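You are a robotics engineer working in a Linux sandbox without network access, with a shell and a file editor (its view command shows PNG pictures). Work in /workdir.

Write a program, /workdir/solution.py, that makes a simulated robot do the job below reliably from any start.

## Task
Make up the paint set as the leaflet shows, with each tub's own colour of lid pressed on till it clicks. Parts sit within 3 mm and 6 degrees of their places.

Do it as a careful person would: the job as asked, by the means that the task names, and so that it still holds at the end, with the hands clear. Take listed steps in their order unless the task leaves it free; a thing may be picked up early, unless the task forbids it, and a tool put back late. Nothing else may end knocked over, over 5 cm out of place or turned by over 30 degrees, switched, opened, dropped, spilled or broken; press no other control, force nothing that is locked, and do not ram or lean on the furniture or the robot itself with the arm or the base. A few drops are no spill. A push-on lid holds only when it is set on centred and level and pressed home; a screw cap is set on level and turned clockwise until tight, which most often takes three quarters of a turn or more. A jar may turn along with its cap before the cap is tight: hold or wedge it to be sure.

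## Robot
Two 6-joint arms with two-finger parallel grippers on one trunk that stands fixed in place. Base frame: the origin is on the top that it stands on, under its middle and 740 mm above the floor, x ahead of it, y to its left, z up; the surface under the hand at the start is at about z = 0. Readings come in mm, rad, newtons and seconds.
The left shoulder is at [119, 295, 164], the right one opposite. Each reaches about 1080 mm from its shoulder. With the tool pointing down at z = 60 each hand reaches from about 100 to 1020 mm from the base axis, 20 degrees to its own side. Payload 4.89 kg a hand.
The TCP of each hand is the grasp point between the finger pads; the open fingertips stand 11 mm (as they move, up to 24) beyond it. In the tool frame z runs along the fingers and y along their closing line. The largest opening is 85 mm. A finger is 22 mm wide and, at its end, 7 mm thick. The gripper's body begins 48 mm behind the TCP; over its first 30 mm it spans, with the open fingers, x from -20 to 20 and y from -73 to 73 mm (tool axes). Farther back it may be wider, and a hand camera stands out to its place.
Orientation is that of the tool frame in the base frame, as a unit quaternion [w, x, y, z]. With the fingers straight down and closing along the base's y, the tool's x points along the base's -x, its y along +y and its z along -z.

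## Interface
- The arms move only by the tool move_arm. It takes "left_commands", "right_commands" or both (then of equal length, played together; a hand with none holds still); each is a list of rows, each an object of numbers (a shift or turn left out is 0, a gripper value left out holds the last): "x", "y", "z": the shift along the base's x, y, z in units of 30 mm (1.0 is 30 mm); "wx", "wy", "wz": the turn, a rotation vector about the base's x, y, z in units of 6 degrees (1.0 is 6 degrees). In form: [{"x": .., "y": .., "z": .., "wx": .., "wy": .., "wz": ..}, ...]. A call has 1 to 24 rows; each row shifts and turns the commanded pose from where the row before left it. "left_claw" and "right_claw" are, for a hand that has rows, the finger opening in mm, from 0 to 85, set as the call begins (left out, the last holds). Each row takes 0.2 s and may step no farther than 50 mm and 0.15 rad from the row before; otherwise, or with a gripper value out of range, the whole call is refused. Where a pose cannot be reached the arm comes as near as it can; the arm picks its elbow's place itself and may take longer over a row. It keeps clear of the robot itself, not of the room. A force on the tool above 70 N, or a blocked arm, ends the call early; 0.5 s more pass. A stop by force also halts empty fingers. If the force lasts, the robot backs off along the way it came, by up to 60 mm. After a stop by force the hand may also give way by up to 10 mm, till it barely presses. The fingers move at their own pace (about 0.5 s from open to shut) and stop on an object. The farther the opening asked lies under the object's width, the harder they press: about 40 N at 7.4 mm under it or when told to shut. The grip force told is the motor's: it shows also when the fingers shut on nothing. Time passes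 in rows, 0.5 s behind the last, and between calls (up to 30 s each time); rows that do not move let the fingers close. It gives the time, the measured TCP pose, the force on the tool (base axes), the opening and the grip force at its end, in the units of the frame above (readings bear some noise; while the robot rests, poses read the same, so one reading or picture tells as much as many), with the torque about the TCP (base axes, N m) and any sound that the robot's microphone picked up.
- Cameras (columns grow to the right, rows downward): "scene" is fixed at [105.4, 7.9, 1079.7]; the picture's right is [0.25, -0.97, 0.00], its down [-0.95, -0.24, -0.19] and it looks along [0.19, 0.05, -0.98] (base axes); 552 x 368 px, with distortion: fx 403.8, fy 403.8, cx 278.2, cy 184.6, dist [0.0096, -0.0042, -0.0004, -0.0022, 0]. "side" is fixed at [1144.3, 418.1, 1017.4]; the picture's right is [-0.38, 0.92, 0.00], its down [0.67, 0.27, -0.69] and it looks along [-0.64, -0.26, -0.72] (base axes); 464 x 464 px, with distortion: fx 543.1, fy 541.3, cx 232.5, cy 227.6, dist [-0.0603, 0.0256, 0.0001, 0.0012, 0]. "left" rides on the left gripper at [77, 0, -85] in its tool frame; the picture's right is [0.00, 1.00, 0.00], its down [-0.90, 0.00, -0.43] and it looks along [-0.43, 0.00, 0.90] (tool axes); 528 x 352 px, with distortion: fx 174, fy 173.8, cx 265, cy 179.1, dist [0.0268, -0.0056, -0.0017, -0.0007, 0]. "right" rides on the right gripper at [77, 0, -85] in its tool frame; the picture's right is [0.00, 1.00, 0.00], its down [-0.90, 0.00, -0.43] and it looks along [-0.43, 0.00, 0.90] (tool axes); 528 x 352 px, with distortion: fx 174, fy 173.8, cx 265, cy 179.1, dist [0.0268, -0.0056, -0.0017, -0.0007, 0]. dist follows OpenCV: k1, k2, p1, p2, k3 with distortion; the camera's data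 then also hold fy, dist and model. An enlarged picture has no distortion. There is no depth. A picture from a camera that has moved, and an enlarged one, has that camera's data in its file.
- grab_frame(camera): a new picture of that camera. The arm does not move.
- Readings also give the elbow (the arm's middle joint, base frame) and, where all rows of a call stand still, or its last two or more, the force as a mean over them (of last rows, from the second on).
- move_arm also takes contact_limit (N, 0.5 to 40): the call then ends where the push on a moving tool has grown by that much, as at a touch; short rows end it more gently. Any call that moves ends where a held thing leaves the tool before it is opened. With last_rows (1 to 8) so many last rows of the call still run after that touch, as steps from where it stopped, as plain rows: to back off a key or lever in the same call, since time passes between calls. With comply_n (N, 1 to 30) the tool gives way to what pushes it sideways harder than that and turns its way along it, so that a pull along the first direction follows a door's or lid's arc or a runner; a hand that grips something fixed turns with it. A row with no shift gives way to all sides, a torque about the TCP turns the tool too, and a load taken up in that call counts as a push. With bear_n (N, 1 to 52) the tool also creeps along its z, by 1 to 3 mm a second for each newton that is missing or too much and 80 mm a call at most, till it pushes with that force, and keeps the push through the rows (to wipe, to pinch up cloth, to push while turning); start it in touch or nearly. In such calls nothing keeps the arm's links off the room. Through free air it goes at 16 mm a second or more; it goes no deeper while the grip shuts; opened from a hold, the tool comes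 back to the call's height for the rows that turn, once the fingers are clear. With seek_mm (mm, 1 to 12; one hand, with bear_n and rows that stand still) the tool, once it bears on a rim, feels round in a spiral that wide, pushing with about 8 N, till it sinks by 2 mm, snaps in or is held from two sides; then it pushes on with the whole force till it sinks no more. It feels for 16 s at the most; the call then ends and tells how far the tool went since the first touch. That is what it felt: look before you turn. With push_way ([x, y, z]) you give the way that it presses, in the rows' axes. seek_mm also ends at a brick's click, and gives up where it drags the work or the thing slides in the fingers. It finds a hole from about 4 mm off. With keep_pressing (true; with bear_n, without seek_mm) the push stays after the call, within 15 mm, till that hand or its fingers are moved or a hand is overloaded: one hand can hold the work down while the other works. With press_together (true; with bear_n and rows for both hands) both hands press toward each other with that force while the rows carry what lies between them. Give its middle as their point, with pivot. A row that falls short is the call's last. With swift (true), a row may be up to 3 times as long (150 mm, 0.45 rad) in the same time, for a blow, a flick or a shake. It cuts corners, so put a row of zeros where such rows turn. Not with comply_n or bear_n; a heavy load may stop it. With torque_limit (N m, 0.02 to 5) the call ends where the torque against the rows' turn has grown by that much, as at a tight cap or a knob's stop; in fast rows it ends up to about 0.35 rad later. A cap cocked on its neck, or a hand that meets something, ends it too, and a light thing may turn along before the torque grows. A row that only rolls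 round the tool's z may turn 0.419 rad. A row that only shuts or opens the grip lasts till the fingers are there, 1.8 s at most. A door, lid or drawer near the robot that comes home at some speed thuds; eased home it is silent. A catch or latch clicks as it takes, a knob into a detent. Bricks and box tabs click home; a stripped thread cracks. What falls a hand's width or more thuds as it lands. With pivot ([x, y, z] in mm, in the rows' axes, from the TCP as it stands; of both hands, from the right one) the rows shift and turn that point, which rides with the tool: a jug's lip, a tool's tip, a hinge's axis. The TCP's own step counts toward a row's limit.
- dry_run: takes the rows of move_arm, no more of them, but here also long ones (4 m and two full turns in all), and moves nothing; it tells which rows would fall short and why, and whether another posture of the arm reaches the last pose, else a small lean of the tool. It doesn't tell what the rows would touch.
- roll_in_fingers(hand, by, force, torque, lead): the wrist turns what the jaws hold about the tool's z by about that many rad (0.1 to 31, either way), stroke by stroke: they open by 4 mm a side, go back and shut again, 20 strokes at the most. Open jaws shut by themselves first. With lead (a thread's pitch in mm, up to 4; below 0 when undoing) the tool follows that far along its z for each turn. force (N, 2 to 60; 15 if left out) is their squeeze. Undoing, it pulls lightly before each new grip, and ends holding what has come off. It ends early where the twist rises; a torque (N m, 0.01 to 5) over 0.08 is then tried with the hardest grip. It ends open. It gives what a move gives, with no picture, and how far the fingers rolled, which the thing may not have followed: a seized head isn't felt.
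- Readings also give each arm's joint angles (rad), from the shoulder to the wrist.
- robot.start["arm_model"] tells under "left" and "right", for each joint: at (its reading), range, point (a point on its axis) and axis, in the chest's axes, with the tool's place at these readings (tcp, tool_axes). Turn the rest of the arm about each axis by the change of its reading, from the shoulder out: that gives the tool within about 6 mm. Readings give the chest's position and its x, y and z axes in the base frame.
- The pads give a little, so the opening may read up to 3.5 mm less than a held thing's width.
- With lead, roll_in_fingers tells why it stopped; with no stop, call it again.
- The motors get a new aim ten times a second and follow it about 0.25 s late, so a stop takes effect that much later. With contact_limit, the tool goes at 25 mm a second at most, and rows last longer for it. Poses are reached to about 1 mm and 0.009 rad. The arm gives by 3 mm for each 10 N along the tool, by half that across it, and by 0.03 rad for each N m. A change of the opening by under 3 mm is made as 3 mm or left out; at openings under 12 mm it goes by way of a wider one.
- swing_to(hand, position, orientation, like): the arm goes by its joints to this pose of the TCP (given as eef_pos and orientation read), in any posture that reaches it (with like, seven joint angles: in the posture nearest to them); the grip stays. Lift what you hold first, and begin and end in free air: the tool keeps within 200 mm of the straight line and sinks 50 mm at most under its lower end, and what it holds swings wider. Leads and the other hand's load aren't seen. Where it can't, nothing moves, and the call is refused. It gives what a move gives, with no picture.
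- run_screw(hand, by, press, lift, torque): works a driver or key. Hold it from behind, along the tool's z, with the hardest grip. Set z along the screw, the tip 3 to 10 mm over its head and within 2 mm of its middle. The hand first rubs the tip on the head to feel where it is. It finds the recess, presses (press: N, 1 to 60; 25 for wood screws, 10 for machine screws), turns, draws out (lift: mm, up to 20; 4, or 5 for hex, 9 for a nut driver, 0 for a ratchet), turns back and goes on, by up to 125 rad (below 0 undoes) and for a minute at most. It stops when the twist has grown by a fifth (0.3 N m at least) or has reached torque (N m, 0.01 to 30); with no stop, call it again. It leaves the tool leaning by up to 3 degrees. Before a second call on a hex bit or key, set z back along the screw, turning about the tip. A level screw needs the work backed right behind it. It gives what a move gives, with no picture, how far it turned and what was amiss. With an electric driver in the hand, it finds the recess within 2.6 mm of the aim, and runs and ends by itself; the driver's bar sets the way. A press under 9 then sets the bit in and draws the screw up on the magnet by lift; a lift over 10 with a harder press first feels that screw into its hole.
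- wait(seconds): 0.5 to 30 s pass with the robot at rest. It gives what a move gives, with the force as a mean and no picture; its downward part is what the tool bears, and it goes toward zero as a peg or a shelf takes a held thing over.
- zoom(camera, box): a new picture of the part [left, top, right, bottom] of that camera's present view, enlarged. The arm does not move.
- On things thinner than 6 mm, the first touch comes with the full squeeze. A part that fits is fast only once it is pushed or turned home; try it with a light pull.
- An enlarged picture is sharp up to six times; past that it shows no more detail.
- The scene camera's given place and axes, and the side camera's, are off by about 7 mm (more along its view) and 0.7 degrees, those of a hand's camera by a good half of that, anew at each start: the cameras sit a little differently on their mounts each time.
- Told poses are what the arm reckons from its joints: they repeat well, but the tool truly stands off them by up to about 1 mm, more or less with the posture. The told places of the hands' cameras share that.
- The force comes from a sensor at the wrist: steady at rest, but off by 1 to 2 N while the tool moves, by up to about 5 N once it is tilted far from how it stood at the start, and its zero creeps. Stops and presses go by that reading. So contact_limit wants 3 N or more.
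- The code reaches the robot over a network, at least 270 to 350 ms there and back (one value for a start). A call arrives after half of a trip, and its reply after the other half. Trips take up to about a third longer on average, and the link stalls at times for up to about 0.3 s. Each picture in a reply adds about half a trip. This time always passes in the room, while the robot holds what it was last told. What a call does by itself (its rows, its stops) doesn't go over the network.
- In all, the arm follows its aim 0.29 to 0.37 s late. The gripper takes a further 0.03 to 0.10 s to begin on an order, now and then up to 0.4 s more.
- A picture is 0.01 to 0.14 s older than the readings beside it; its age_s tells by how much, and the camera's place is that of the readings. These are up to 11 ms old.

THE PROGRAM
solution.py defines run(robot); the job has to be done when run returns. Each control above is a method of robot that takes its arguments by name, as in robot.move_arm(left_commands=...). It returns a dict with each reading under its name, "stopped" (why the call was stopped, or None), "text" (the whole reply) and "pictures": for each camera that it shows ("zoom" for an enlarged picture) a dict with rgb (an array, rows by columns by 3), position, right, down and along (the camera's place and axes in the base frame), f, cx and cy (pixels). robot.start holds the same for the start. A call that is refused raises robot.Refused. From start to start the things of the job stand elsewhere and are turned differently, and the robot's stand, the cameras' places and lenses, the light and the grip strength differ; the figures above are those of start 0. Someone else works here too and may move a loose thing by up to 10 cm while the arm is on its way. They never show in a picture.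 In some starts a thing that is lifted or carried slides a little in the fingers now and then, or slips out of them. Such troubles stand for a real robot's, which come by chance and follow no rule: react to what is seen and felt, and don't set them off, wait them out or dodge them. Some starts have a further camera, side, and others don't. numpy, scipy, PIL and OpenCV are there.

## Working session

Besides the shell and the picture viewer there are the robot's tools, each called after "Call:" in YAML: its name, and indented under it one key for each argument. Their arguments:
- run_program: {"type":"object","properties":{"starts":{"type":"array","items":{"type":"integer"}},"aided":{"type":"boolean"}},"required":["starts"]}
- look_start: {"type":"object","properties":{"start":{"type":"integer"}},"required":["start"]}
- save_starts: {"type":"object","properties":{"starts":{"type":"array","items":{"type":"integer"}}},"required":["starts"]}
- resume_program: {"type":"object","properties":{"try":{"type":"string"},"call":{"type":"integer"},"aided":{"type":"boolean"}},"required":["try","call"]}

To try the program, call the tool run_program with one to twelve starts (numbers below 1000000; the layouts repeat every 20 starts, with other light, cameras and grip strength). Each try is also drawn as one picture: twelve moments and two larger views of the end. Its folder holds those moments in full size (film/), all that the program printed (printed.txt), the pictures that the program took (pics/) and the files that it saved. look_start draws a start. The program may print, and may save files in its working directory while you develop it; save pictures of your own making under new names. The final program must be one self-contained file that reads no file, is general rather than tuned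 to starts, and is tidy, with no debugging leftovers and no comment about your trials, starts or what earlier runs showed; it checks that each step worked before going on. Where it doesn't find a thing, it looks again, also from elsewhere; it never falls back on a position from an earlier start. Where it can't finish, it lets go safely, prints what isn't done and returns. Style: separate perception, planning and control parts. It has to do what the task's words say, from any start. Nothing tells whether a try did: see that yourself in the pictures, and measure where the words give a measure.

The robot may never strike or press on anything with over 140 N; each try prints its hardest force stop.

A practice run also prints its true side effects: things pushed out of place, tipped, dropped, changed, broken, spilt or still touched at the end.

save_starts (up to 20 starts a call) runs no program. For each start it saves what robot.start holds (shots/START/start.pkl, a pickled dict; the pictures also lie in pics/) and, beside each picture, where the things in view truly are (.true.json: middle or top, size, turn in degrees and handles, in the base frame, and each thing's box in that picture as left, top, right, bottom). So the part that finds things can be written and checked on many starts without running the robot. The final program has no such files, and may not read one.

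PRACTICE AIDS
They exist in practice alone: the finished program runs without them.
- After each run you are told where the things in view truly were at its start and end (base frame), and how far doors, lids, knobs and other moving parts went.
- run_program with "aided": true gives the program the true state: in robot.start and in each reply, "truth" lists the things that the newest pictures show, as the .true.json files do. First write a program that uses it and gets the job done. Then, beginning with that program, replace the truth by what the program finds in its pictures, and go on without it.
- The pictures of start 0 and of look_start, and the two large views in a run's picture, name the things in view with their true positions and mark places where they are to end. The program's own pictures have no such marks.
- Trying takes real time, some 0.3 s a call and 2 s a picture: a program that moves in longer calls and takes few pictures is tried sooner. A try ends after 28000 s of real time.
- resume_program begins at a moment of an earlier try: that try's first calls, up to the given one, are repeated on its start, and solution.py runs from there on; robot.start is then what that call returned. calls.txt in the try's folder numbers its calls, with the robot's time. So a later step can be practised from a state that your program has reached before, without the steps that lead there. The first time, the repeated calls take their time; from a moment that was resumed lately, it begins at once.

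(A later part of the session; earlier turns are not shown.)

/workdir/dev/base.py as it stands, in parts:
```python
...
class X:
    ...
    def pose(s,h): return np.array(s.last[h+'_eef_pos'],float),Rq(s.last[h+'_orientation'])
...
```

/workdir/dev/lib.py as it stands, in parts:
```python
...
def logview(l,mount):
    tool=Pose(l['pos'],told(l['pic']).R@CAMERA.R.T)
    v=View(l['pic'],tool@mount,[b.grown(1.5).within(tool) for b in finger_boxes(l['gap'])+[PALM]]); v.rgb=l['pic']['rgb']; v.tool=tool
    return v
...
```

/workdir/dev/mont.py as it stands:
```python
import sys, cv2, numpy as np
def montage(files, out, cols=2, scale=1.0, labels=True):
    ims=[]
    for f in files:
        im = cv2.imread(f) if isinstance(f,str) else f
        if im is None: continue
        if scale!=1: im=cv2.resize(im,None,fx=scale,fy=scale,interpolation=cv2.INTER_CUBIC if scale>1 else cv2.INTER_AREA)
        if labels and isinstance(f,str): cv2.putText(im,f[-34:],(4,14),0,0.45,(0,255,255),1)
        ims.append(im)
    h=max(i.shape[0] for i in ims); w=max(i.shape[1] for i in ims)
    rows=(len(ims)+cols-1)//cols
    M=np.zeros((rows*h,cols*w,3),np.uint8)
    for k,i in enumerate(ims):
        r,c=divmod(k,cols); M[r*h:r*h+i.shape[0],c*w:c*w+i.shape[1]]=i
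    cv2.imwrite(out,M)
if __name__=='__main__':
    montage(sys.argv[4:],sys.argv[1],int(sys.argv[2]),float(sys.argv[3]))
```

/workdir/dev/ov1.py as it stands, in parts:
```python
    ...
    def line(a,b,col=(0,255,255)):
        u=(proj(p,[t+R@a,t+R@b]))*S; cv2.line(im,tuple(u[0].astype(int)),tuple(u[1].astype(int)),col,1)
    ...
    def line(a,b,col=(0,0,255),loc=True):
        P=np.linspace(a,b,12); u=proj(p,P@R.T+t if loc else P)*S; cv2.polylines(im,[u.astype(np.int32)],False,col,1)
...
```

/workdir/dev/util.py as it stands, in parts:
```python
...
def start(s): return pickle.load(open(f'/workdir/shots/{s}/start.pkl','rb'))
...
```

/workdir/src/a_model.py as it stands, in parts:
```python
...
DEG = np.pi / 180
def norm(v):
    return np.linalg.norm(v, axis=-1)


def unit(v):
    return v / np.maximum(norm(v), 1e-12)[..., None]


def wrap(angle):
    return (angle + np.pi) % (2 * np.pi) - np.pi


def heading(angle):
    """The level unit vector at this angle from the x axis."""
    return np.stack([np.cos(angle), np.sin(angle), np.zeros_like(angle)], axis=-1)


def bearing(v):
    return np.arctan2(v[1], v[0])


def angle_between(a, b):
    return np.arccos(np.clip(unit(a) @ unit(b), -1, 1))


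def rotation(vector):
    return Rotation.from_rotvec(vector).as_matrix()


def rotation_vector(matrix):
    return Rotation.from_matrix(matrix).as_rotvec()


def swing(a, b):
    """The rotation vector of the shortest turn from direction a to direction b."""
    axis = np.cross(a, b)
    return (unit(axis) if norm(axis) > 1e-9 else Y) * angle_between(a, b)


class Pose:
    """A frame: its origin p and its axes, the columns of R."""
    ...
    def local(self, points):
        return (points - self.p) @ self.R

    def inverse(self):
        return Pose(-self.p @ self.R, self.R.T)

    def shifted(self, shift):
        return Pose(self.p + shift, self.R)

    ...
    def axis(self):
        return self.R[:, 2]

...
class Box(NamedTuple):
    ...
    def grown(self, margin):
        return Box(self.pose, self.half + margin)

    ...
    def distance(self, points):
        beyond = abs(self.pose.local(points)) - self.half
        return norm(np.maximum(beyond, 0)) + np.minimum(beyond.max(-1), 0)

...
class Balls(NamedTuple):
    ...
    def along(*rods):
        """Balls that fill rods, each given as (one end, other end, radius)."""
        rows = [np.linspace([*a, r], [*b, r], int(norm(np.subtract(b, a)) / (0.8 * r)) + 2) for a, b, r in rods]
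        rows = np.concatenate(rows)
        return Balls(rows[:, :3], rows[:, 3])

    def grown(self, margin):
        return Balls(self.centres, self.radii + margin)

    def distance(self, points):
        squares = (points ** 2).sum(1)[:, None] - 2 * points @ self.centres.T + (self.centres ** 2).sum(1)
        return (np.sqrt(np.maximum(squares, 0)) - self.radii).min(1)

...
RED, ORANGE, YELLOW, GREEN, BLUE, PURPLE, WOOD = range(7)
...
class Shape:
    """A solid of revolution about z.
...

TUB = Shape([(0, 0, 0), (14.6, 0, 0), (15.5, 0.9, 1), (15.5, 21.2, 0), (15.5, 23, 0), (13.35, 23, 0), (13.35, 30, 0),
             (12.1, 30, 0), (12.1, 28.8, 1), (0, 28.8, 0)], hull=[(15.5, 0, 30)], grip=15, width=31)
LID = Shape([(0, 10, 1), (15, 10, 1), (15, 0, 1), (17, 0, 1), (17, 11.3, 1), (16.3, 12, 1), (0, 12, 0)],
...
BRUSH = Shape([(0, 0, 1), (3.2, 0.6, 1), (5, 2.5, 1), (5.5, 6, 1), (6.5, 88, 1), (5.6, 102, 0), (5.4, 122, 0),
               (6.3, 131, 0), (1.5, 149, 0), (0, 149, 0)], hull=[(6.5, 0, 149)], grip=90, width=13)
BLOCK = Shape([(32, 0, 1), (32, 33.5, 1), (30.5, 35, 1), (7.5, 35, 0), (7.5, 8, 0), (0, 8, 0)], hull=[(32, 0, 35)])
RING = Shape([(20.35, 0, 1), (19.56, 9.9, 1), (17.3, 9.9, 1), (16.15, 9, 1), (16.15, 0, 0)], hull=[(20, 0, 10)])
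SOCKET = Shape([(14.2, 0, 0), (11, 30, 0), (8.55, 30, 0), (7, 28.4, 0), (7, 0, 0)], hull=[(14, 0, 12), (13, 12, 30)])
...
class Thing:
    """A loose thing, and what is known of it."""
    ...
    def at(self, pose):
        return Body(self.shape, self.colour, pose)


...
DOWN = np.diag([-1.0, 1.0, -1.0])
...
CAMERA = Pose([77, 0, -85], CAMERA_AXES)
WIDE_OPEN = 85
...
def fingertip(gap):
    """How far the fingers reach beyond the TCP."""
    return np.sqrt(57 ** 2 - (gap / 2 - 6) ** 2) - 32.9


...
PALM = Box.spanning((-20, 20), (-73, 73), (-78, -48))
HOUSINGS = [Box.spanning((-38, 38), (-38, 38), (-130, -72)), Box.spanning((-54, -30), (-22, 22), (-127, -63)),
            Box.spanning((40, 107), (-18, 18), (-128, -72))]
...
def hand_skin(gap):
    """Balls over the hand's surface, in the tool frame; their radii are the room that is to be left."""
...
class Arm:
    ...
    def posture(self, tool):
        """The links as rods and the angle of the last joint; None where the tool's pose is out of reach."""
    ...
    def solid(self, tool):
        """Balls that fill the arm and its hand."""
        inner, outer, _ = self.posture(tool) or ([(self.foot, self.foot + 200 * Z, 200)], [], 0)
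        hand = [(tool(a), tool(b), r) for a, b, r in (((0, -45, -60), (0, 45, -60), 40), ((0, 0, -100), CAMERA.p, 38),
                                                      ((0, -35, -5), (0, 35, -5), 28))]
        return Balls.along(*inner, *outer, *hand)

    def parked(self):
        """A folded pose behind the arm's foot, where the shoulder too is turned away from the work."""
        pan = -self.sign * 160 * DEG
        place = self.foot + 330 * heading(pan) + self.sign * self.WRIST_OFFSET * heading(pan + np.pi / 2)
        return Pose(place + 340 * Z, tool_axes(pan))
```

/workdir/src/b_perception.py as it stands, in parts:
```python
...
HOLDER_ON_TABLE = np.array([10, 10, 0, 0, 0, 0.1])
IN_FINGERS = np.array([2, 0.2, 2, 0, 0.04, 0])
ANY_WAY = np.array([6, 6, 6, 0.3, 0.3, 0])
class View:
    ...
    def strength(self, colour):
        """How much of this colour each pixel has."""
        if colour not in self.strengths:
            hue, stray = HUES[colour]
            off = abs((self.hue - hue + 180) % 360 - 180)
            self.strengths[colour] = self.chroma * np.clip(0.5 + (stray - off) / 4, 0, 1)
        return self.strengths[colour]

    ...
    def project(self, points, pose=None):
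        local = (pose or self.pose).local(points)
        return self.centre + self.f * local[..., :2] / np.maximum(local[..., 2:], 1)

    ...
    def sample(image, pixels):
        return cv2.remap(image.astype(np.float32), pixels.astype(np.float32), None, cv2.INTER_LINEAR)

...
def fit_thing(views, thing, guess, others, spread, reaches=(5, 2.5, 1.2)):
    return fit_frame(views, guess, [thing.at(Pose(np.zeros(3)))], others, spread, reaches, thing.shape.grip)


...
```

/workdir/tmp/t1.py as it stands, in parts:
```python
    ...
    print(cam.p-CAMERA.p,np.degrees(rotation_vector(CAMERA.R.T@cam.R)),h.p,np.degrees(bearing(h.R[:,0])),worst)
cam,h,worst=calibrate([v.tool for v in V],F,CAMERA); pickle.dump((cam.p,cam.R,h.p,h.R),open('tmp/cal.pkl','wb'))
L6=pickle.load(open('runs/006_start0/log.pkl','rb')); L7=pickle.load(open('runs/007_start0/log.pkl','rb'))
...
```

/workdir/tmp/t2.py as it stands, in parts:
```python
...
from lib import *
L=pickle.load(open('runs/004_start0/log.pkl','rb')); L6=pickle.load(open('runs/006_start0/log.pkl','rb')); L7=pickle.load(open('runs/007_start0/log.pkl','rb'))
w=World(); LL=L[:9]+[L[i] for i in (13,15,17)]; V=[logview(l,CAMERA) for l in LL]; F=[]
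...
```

View /workdir/tmp/m1.png

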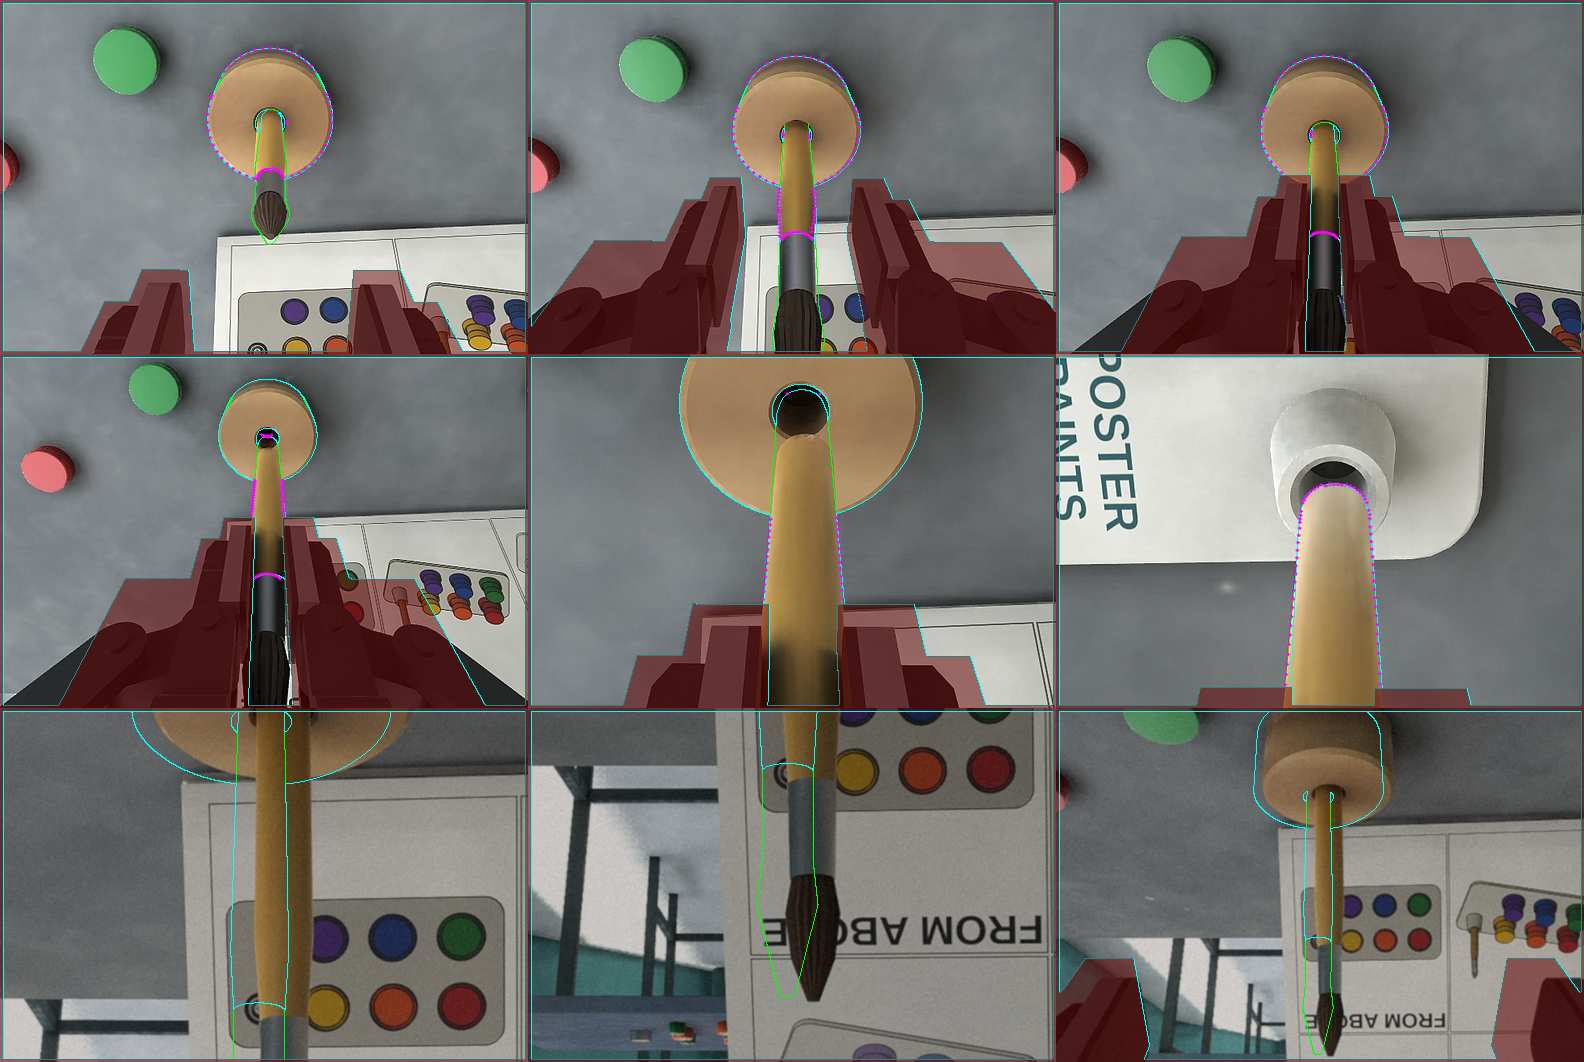

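```bash
cd /workdir; sed -i 's/(12.1, 30, 0), (12.1, 28.8, 1), (0, 28.8, 0)/(12.15, 30, 0), (12.15, 29.7, 1), (0, 29.7, 0)/; s/(15.5, 21.2, 0)/(15.5, 21, 0)/' src/a_model.py
cat > tmp/t3.py <<'E'
import sys; sys.path.insert(0,'dev')
from lib import *
L=pickle.load(open('runs/004_start0/log.pkl','rb')); L6=pickle.load(open('runs/006_start0/log.pkl','rb'))
a=pickle.load(open('tmp/cal.pkl','rb')); cam=Pose(a[0],a[1])
th=Thing('',BRUSH,WOOD); bl=Thing('',BLOCK,WOOD)
V=[logview(L[i],CAMERA) for i in (24,25,26,27)]
f=fit_thing([V[0],V[3]],bl,Pose([491,-42,0]),[th.at(Pose([491,-42,8]))],np.array([10,10,10,0,0,0]),(8,5,3,1.5,1)); print(f.pose.p,f.support)
def strip(v,pose,zs):
    eye=pose.local(v.pose.p); side=heading(bearing(eye)+np.pi/2); ys=np.arange(-12,12.01,.1)
    P=pose(zs[:,None,None]*Z+ys[None,:,None]*side); px=v.project(P)
    return np.dstack([v.sample(v.rgb[...,k],px) for k in range(3)]).astype(np.uint8),v.sample(v.strength(WOOD),px),ys
ims=[]; zs=np.arange(160,0,-.2)
def show(v,pose,name):
    im,s,ys=strip(v,pose,zs); im=im[:,:,::-1].copy(); out=[]
    for z in range(10,160,10):
        r=int((160-z)*5); cv2.putText(im,str(z),(0,r),0,.4,(0,255,255),1); cv2.line(im,(0,r),(30,r),(0,255,255))
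    for z in range(10,118,6):
        r=int((160-z)*5); p=s[r-3:r+4].mean(0); g=-np.diff(p); c=120
        l=np.argmax(-g[40:110])+40; rr=np.argmax(g[130:200])+130
        if g[rr]>1 and -g[l]>1:
            cen=lambda k,sg:(np.arange(k-5,k+6)*np.maximum(sg*g[k-5:k+6],0)**2).sum()/(np.maximum(sg*g[k-5:k+6],0)**2).sum()
            out.append(f'{z}:{(cen(rr,1)-cen(l,-1))*.05:.2f}')
    print(name,*out); ims.append(im)
for v in V[1:]: show(v,f.pose,'side')
show(logview(L6[24],cam),Pose([490.5,-42.6,0]),'open')
for i in (26,27,28):
    v=logview(L6[i],cam); show(v,v.tool@Pose([0,0,117.7],DOWN),'hand')
montage(ims,'tmp/m1.png',7)
E
python3 tmp/t3.py; python3 tmp/t2.py | sed -n 4,14p; python3 tmp/t3.py >/dev/null
```

```text
[486.35 -37.13   1.13] 0.6942675159235668
side 34:6.57 58:6.48 64:6.39 70:6.42 76:6.41 82:6.41 88:6.49 94:6.30 100:5.95 106:5.36
side 100:6.04 106:5.50
side 58:6.39 64:6.34 70:6.38 76:6.31 82:6.28 88:6.43 94:6.22 100:5.88 106:5.38
open 28:6.46 34:6.47 40:6.48 46:6.62 82:6.47 88:6.36 94:6.27 100:5.81 106:4.93
hand 40:6.56 46:6.66 52:6.48 58:6.51 64:6.46 70:6.58 76:6.62 82:6.31 88:6.59 94:6.69 100:6.66 106:6.59
hand 22:5.40 28:5.28 40:6.55 46:6.55 52:6.57 58:6.56 64:6.54 70:6.54 76:6.51 82:6.24 88:6.63 94:6.62
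hand 10:6.56 16:6.57 22:6.57 28:6.58 34:6.49 40:6.56 46:6.57 52:6.54 58:6.53 64:6.51 70:6.51 76:6.51
tub
[442.51 306.96   0.  ] 1deg r12.15 z29.7 far -0.05 | r12.15 z29.7 near -0.06 | r12.15 z30.0 far -0.08 | r12.15 z30.0 near -0.08
[442.47 306.91   0.  ] 1deg r12.15 z29.7 far -0.04 | r12.15 z29.7 near -0.05 | r12.15 z30.0 far -0.07 | r12.15 z30.0 near -0.07
[441.83 307.07   0.  ] 28deg r12.15 z29.7 far -0.02 | r12.15 z29.7 near -0.05 | r12.15 z30.0 near +0.04 | r15.5 z0.9 near -0.13 | r15.5 z21.0 near -0.08
[442.52 307.19   0.  ] 41deg r12.15 z29.7 far -0.01 | r12.15 z29.7 near -0.12 | r12.15 z30.0 near +0.06 | r15.5 z0.9 near -0.17 | r15.5 z21.0 near -0.09
[442.14 307.04   0.  ] 52deg r12.15 z29.7 far -0.04 | r12.15 z30.0 near +0.08 | r14.6 z0.0 near -0.25 | r15.5 z0.9 near -0.19 | r15.5 z21.0 near -0.11
[441.44 306.7    0.  ] 34deg r12.15 z29.7 far +0.03 | r12.15 z29.7 near +0.03 | r12.15 z30.0 near +0.05 | r15.5 z0.9 near -0.11 | r15.5 z21.0 near -0.09
[441.8  306.23   0.  ] 33deg r12.15 z29.7 far +0.09 | r12.15 z29.7 near +0.01 | r12.15 z30.0 near +0.06 | r15.5 z0.9 near -0.07 | r15.5 z21.0 near -0.11
[508.16 328.71  49.5 ] 34deg r12.15 z29.7 far -0.15 | r12.15 z29.7 near -0.12 | r12.15 z30.0 near -0.04 | r15.5 z0.9 near -0.16 | r15.5 z21.0 near -0.14
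[375.65 -35.9   49.5 ] 33deg r12.15 z29.7 far +0.08 | r12.15 z29.7 near +0.01 | r12.15 z30.0 near +0.12 | r15.5 z0.9 near -0.14 | r15.5 z21.0 near -0.08
[220.57  55.37  50.51] 33deg r12.15 z29.7 far -0.12 | r12.15 z29.7 near -0.07 | r12.15 z30.0 near +0.00 | r15.5 z0.9 near -0.18 | r15.5 z21.0 near -0.13
```

View /workdir/tmp/m1.png

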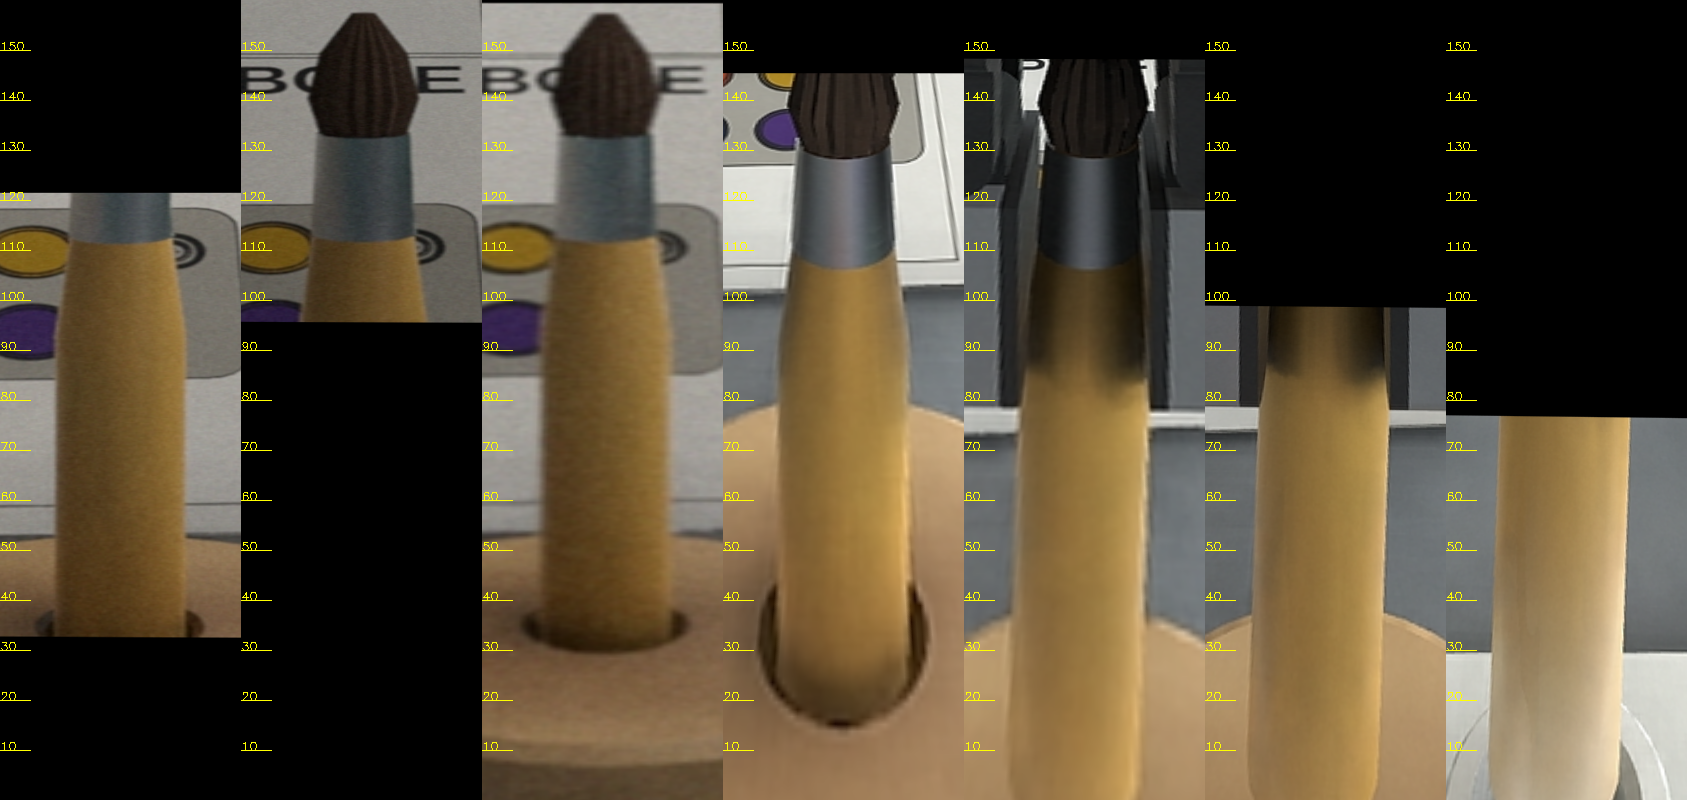

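```bash
cd /workdir; python3 - <<'E'
s=open('src/a_model.py').read()
a=s.index("TUB = Shape("); b=s.index("RING = Shape(")
s=s[:a]+'''TUB = Shape([(0, 0, 0), (14.5, 0, 0), (15.4, 1, 1), (15.4, 21, 0), (15.5, 23, 0), (13.35, 23, 0), (13.35, 30, 0),
             (12.15, 30, 0), (12.15, 29.7, 1), (0, 29.7, 0)], hull=[(15.5, 0, 30)], grip=17, width=31)
LID = Shape([(0, 10, 1), (15, 10, 1), (15, 0, 1), (17, 0, 1), (16.9, 11.3, 1), (16.3, 12, 1), (0, 12, 0)],
            hull=[(17, 0, 12)], grip=6, width=34)
BRUSH = Shape([(0, 0, 1), (4.8, 0, 1), (6.5, 2, 1), (6.5, 83, 1), (5.05, 104, 0), (4.6, 125, 0), (5.5, 133, 0),
               (1.5, 149, 0), (0, 149, 0)], hull=[(6.5, 0, 149)], grip=86, width=13)
BLOCK = Shape([(32, 0, 1), (32, 33.5, 1), (30.5, 35, 1), (8, 35, 1), (8, 8, 1), (0, 8, 0)], hull=[(32, 0, 35)])
'''+s[b:]
s=s.replace("IN_FINGERS","IN_FINGERS")
open('src/a_model.py','w').write(s)
s=open('src/b_perception.py').read()
s=s.replace("IN_FINGERS = np.array([2, 0.2, 2, 0, 0.04, 0])","IN_FINGERS = np.array([2, 0.3, 2, 0.01, 0.04, 0])")
open('src/b_perception.py','w').write(s)
E
cat > src/c_planning.py <<'E'
# ======================================================================================================================
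# Planning
# ======================================================================================================================

CARRY_HEIGHT = 56       # of a carried part's lowest point: over the closed tubs
TRAVEL_HEIGHT = 200     # of the empty hand's TCP: over the brush
APPROACH = 55           # the straight run in to a grasp
AMPLE_ROOM = 6
STEEPEST_PITCH = 58 * DEG
YAWS = np.arange(24) * 15 * DEG


class Transfer(NamedTuple):
    arm: Arm
    grasp: Pose
    opening: int
    to_seat: bool       # else the part goes by way of the table, to be turned over or passed to the other hand

    @property
    def ready(self):
        return self.grasp.shifted(-APPROACH * self.grasp.axis)


def steps_between(start, goal, step):
    return max(int(np.ceil(max(norm(goal.p - start.p) / step, norm(rotation_vector(goal.R @ start.R.T)) / 0.13))), 1)


def straight(start, goal, step=40):
    """Poses on the straight way from start (left out) to goal."""
    count, turn = steps_between(start, goal, step), rotation_vector(goal.R @ start.R.T)
    return [Pose(start.p + t * (goal.p - start.p), rotation(t * turn) @ start.R) for t in np.arange(1, count + 1) / count]


def curved(start, goal, foot, bow, long_way, step):
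    """Poses from start (left out) to goal, bowed to the side, or round the arm's foot if bow is None."""
    leans = [swing(-Z, pose.axis) for pose in (start, goal)]
    yaws = [bearing(-(rotation(-lean) @ pose.R)[:, 0]) for lean, pose in zip(leans, (start, goal))]
    turn = wrap(yaws[1] - yaws[0])
    turn -= long_way * 2 * np.pi * np.sign(turn)

    def places(t):
        line = start.p + t[:, None] * (goal.p - start.p)
        if bow is not None:
            return line + bow * np.sin(np.pi * t)[:, None] * unit(np.cross(Z, goal.p - start.p))
        radius, angle = (np.interp(t, (0, 1), [f((pose.p - foot)[:2]) for pose in (start, goal)])
                         for f in (norm, bearing))
        return foot + radius[:, None] * heading(angle) + line * Z

    speed = 20 * norm(np.diff(places(np.linspace(0, 1, 21)), axis=0)).max()
    count = int(max(speed / step, (abs(turn) + norm(leans[1] - leans[0])) / 0.135)) + 1
    ts = np.arange(1, count + 1) / count
    return [Pose(p, rotation(leans[0] + t * (leans[1] - leans[0])) @ tool_axes(yaws[0] + t * turn))
            for t, p in zip(ts, places(ts))]


def upright_pitch(hold):
    """The tool's pitch at which a part that lies in the tool frame at hold stands upright."""
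    return np.arctan2(hold.axis[0], -hold.axis[2])


def lowest(shape, pose):
    return pose(shape.surface)[:, 2].min()


def grasps(part):
    """Ways to take the part across its axis, as (cost, tool pose)."""
    centre, tip = part.pose(part.shape.grip), fingertip(part.shape.width)
    level = Y if part.pose.lean < 0.03 else unit(np.cross(Z, part.pose.axis))
    for spin in YAWS:
        closing = rotation(spin * part.pose.axis) @ level
        slope = abs(closing[2])
        if slope > 0.72:
            continue
        down = unit(closing[2] * closing - Z)
        for pitch in np.array([0, 12, -12, 24, -24, 35, -35, 45, 54]) * DEG:
            axes = np.column_stack([np.cross(closing, down), closing, down]) @ rotation(pitch * Y)
            if angle_between(axes[:, 2], -Z) < STEEPEST_PITCH:
                for aside, reach in product((0, 6, -6), (3.5, 0.5)):
                    cost = 5 * abs(pitch) + 8 * slope + 0.25 * abs(aside) + 0.4 * (3.5 - reach)
                    yield cost, Pose(centre - axes @ [aside, 0, tip - reach], axes)


def roomiest(options):
    """From (room, choice) pairs in order of preference: the first with ample room, else the best that fits at all."""
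    best, most = None, 0
    for tried, (room, choice) in enumerate(options):
        if room >= AMPLE_ROOM:
            return choice
        if room > most:
            best, most = choice, room
        if best is not None and tried > 150:
            break
    return best


class Planner:
    """Chooses poses and ways for one arm at a time, while the other is parked."""

    def __init__(self, world, arms):
        self.world, self.arms = world, arms
        self.parked = {arm: arm.solid(arm.parked()) for arm in arms}
        self.refused = []

    def obstacles(self, arm, without=None):
        return self.world.obstacles(without) + [solid for other, solid in self.parked.items() if other is not arm]

    def refuse(self, arm, tool):
        """Note a pose that did not work out."""
        self.refused.append((arm, tool))

    def was_refused(self, arm, tool):
        return any(a is arm and norm(pose.p - tool.p) < 20 and np.trace(pose.R.T @ tool.R) > 2.85
                   for a, pose in self.refused)

    @staticmethod
    def room(arm, tools, gap, obstacles, load=None):
        """The least spare room of arm, hand and load at these poses; below 0 where they touch or fall short."""
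        postures = [arm.posture(tool) for tool in tools]
        if None in postures or (abs(np.diff([roll for _, _, roll in postures])) > 2).any():
            return -np.inf
        skin = hand_skin(round(gap))
        if load is not None:
            skin = Balls(np.concatenate([skin.centres, load]), np.concatenate([skin.radii, np.full(len(load), 3.0)]))
        points, radii, room = [], [], np.inf
        for tool, (inner, outer, _) in zip(tools, postures):
            hand, links = tool(skin.centres), Balls.along(*inner[1:], *outer).grown(10)
            room = min(room, (Balls.along(*inner, *outer[:2]).distance(hand) - skin.radii).min())
            if room < 0 or (hand[:, 2] < skin.radii + 0.5).any() or (links.centres[:, 2] < links.radii).any():
                return -np.inf
            points += [hand, links.centres]
            radii += [skin.radii, links.radii]
        points, radii = np.concatenate(points), np.concatenate(radii)
        for obstacle in obstacles:
            room = min(room, (obstacle.distance(points) - radii).min())
            if room < 0:
                break
        return room

    def routes(self, arm, start, goal, gap, height, step=40, load=None, without=None):
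        """Free ways from start to goal: straight up to the height or more, across, and straight down."""
        obstacles = self.obstacles(arm, without)
        for lift in (0, 40, 90, 150, 230):
            a, b = (pose.shifted(max(height + lift - pose.p[2], 0) * Z) for pose in (start, goal))
            rise, fall = (straight(p, q, step) if norm(p.p - q.p) > 0.1 else [] for p, q in ((start, a), (b, goal)))
            if self.room(arm, [b] + fall, gap, obstacles) < 0:
                continue
            for bow, long_way in product((0, None, 50, -50, 100, -100, 160, -160), (False, True)):
                across = curved(a, b, arm.foot, bow, long_way, step)
                if self.room(arm, across[:-1] or across, gap, obstacles, load) > (4 if len(across) > 2 else 0):
                    yield rise + across + fall

    def transfer(self, part, tools, active):
        """How to move the part on: straight to its seat if that can be done. Tools holds each arm's present pose."""
        options = []
        for (cost, grasp), arm in product(grasps(part), self.arms):
            if arm.posture(grasp) and not self.was_refused(arm, grasp):
                options.append((cost + self.effort(arm, tools[arm], grasp) + 1.5 * (arm is not active), arm, grasp))
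        options.sort(key=lambda option: option[0])
        obstacles = {arm: self.obstacles(arm, without=part) for arm in self.arms}
        width, onward = part.shape.width, {}

        def rooms(to_seat, opening):
            for _, arm, grasp in options:
                hold = grasp.inverse() @ part.pose
                if to_seat and abs(upright_pitch(hold)) > (92 if part.shape is BRUSH else 26) * DEG:
                    continue
                if min(box.distance(hold(part.shape.surface)).min() for box in [PALM] + HOUSINGS) < 3:
                    continue
                plan = Transfer(arm, grasp, opening, to_seat)
                key = (arm, to_seat, *np.round(hold.p), *np.round(hold.axis, 1))
                if onward.get(key, True):
                    room = self.room(arm, [grasp], width, obstacles[arm])
                    if room > 0:
                        way = [grasp] + straight(grasp, plan.ready, 28) + [grasp.shifted(CARRY_HEIGHT * Z)]
                        room = min(room, self.room(arm, way, opening, obstacles[arm]))
                    if room > 0 and key not in onward:
                        onward[key] = (self.seating if to_seat else self.resting)(arm, part, hold, grasp) is not None
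                    yield room if onward.get(key) else -1, plan

        for to_seat, spare in product((True, False), (16, 7)):
            plan = roomiest(rooms(to_seat, width + spare))
            if plan:
                return plan
        return None

    @staticmethod
    def effort(arm, tool, goal):
        """A cost for turning the wrist from the tool's pose to the goal, and for coming near its stop."""
        roll, now = arm.posture(goal)[2], (arm.posture(tool) or (0, 0, 0))[2]
        return 0.5 * abs(roll - now) + 0.6 * max(abs(roll) - 2, 0)

    def by_effort(self, arm, tool, goals):
        goals = [goal for goal in goals if arm.posture(goal) and not self.was_refused(arm, goal)]
        return sorted(goals, key=lambda goal: self.effort(arm, tool, goal))

    def seating(self, arm, part, hold, tool):
        """The tool's pose that puts the held part in its seat."""
        seat = self.world.holder(part.seat.p)
        obstacles = [o for o in self.obstacles(arm, without=part)
                     if not (isinstance(o, Body) and norm((o.pose.p - seat)[:2]) < 5)]
        axes = [tool_axes(yaw, upright_pitch(hold)) for yaw in YAWS]
        goals = self.by_effort(arm, tool, [Pose(seat - R @ hold.p, R) for R in axes])
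        return roomiest((self.room(arm, [goal, goal.shifted((CARRY_HEIGHT - seat[2]) * Z),
                                         goal.shifted(-APPROACH * goal.axis)], part.shape.width + 12, obstacles), goal)
                        for goal in goals)

    def free_spots(self, part, near):
        """Clear places on the table that both arms reach, the handiest first."""
        spots = np.array(list(product(np.arange(150, 500, 30.0), np.arange(-300, 301, 30.0), [10.0])))
        clear = np.min([o.distance(spots) for o in self.world.obstacles(without=part)], axis=0)
        good = (clear > 45) & np.all([abs(norm((spots - arm.foot)[:, :2]) - 550) < 210 for arm in self.arms], axis=0)
        chosen = []
        for spot_ in spots[good][np.argsort((norm(spots - near) - 4 * np.minimum(clear, 110))[good])]:
            if all(norm(spot_ - other) > 80 for other in chosen):
                chosen.append(spot_)
        return chosen[:4]

    def resting(self, arm, part, hold, tool, any_way=False):
        """The tool's pose that sets the held part on the table: upright, or on its side if it was bottom up."""
        upright, lean = upright_pitch(hold), (tool @ hold).lean
        pitches = [upright - np.sign(upright) * left * DEG for left in (0, 9, 18) if part.shape is not BRUSH]
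        if lean > 115 * DEG or part.shape is BRUSH or any_way:
            pitches += [wrap(upright + side * 90 * DEG) for side in (-1, 1)]
        if any_way:
            pitches.append(wrap(upright + np.pi))
        obstacles = self.obstacles(arm, without=part)
        for pitch in (p for p in pitches if abs(p) < STEEPEST_PITCH):
            for place in self.free_spots(part, tool.p):
                goals = []
                for axes in (tool_axes(yaw, pitch) for yaw in YAWS):
                    held = Pose(np.zeros(3), axes) @ hold
                    rest = (place - held(part.shape.middle)) * [1, 1, 0] - lowest(part.shape, held) * Z
                    goals.append(Pose(rest, axes))
                goal = roomiest((min(self.room(arm, [goal, goal.shifted(-APPROACH * goal.axis),
                                                     goal.shifted(CARRY_HEIGHT * Z)], part.shape.width + 12, obstacles),
                                     min(o.distance((goal @ hold)(part.shape.surface)).min() for o in obstacles) - 10),
                                 goal) for goal in self.by_effort(arm, tool, goals))
                if goal:
                    return goal
        return None

    def pressing(self, arm, part, tool, gap):
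        """The tool's pose with the shut fingertips on the seated lid."""
        top = self.world.holder(part.seat(part.shape.z.max() * Z))
        goals = self.by_effort(arm, tool, [Pose(top + fingertip(gap) * Z, tool_axes(yaw)) for yaw in YAWS])
        obstacles = self.obstacles(arm, without=part)
        return roomiest((self.room(arm, [goal, goal.shifted(APPROACH * Z)], gap, obstacles), goal) for goal in goals)

    def lookouts(self, arm, tool, point, height, slant, count):
        """Up to count poses, turned far apart, whose camera sees the point at about this slant from the vertical."""
        obstacles = self.obstacles(arm)
        shifts = [np.zeros(3)] + [r * heading(a) for r in (50, 100, 150) for a in YAWS[::3]]

        def lookout(yaw):
            axes = tool_axes(yaw)
            for lift, shift in product((0, 60), shifts):
                drop = height + lift - CAMERA.p[2] - point[2]
                goal = Pose((point + shift) * [1, 1, 0] + (height + lift) * Z
                            + axes[:, 0] * (drop * np.tan(slant) - CAMERA.p[0]), axes)
                seen = (goal @ CAMERA).local(point)
                in_view = abs(seen[0]) < 0.7 * seen[2] and -0.65 * seen[2] < seen[1] < 0.1 * seen[2]
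                if in_view and self.room(arm, [goal], WIDE_OPEN, obstacles) > AMPLE_ROOM:
                    return goal
            return None

        roll = (arm.posture(tool) or (0, 0, 0))[2]
        wanted = roll + np.arange(count) * 2 * np.pi / count
        found = [goal for goal in map(lookout, bearing(point - arm.foot) + (wanted[:, None] + [0]).ravel() * 0
                                      + self.yaw_for_roll(arm, point, wanted)) if goal and not self.was_refused(arm, goal)]
        return found
E
```

```text
(no output)
```

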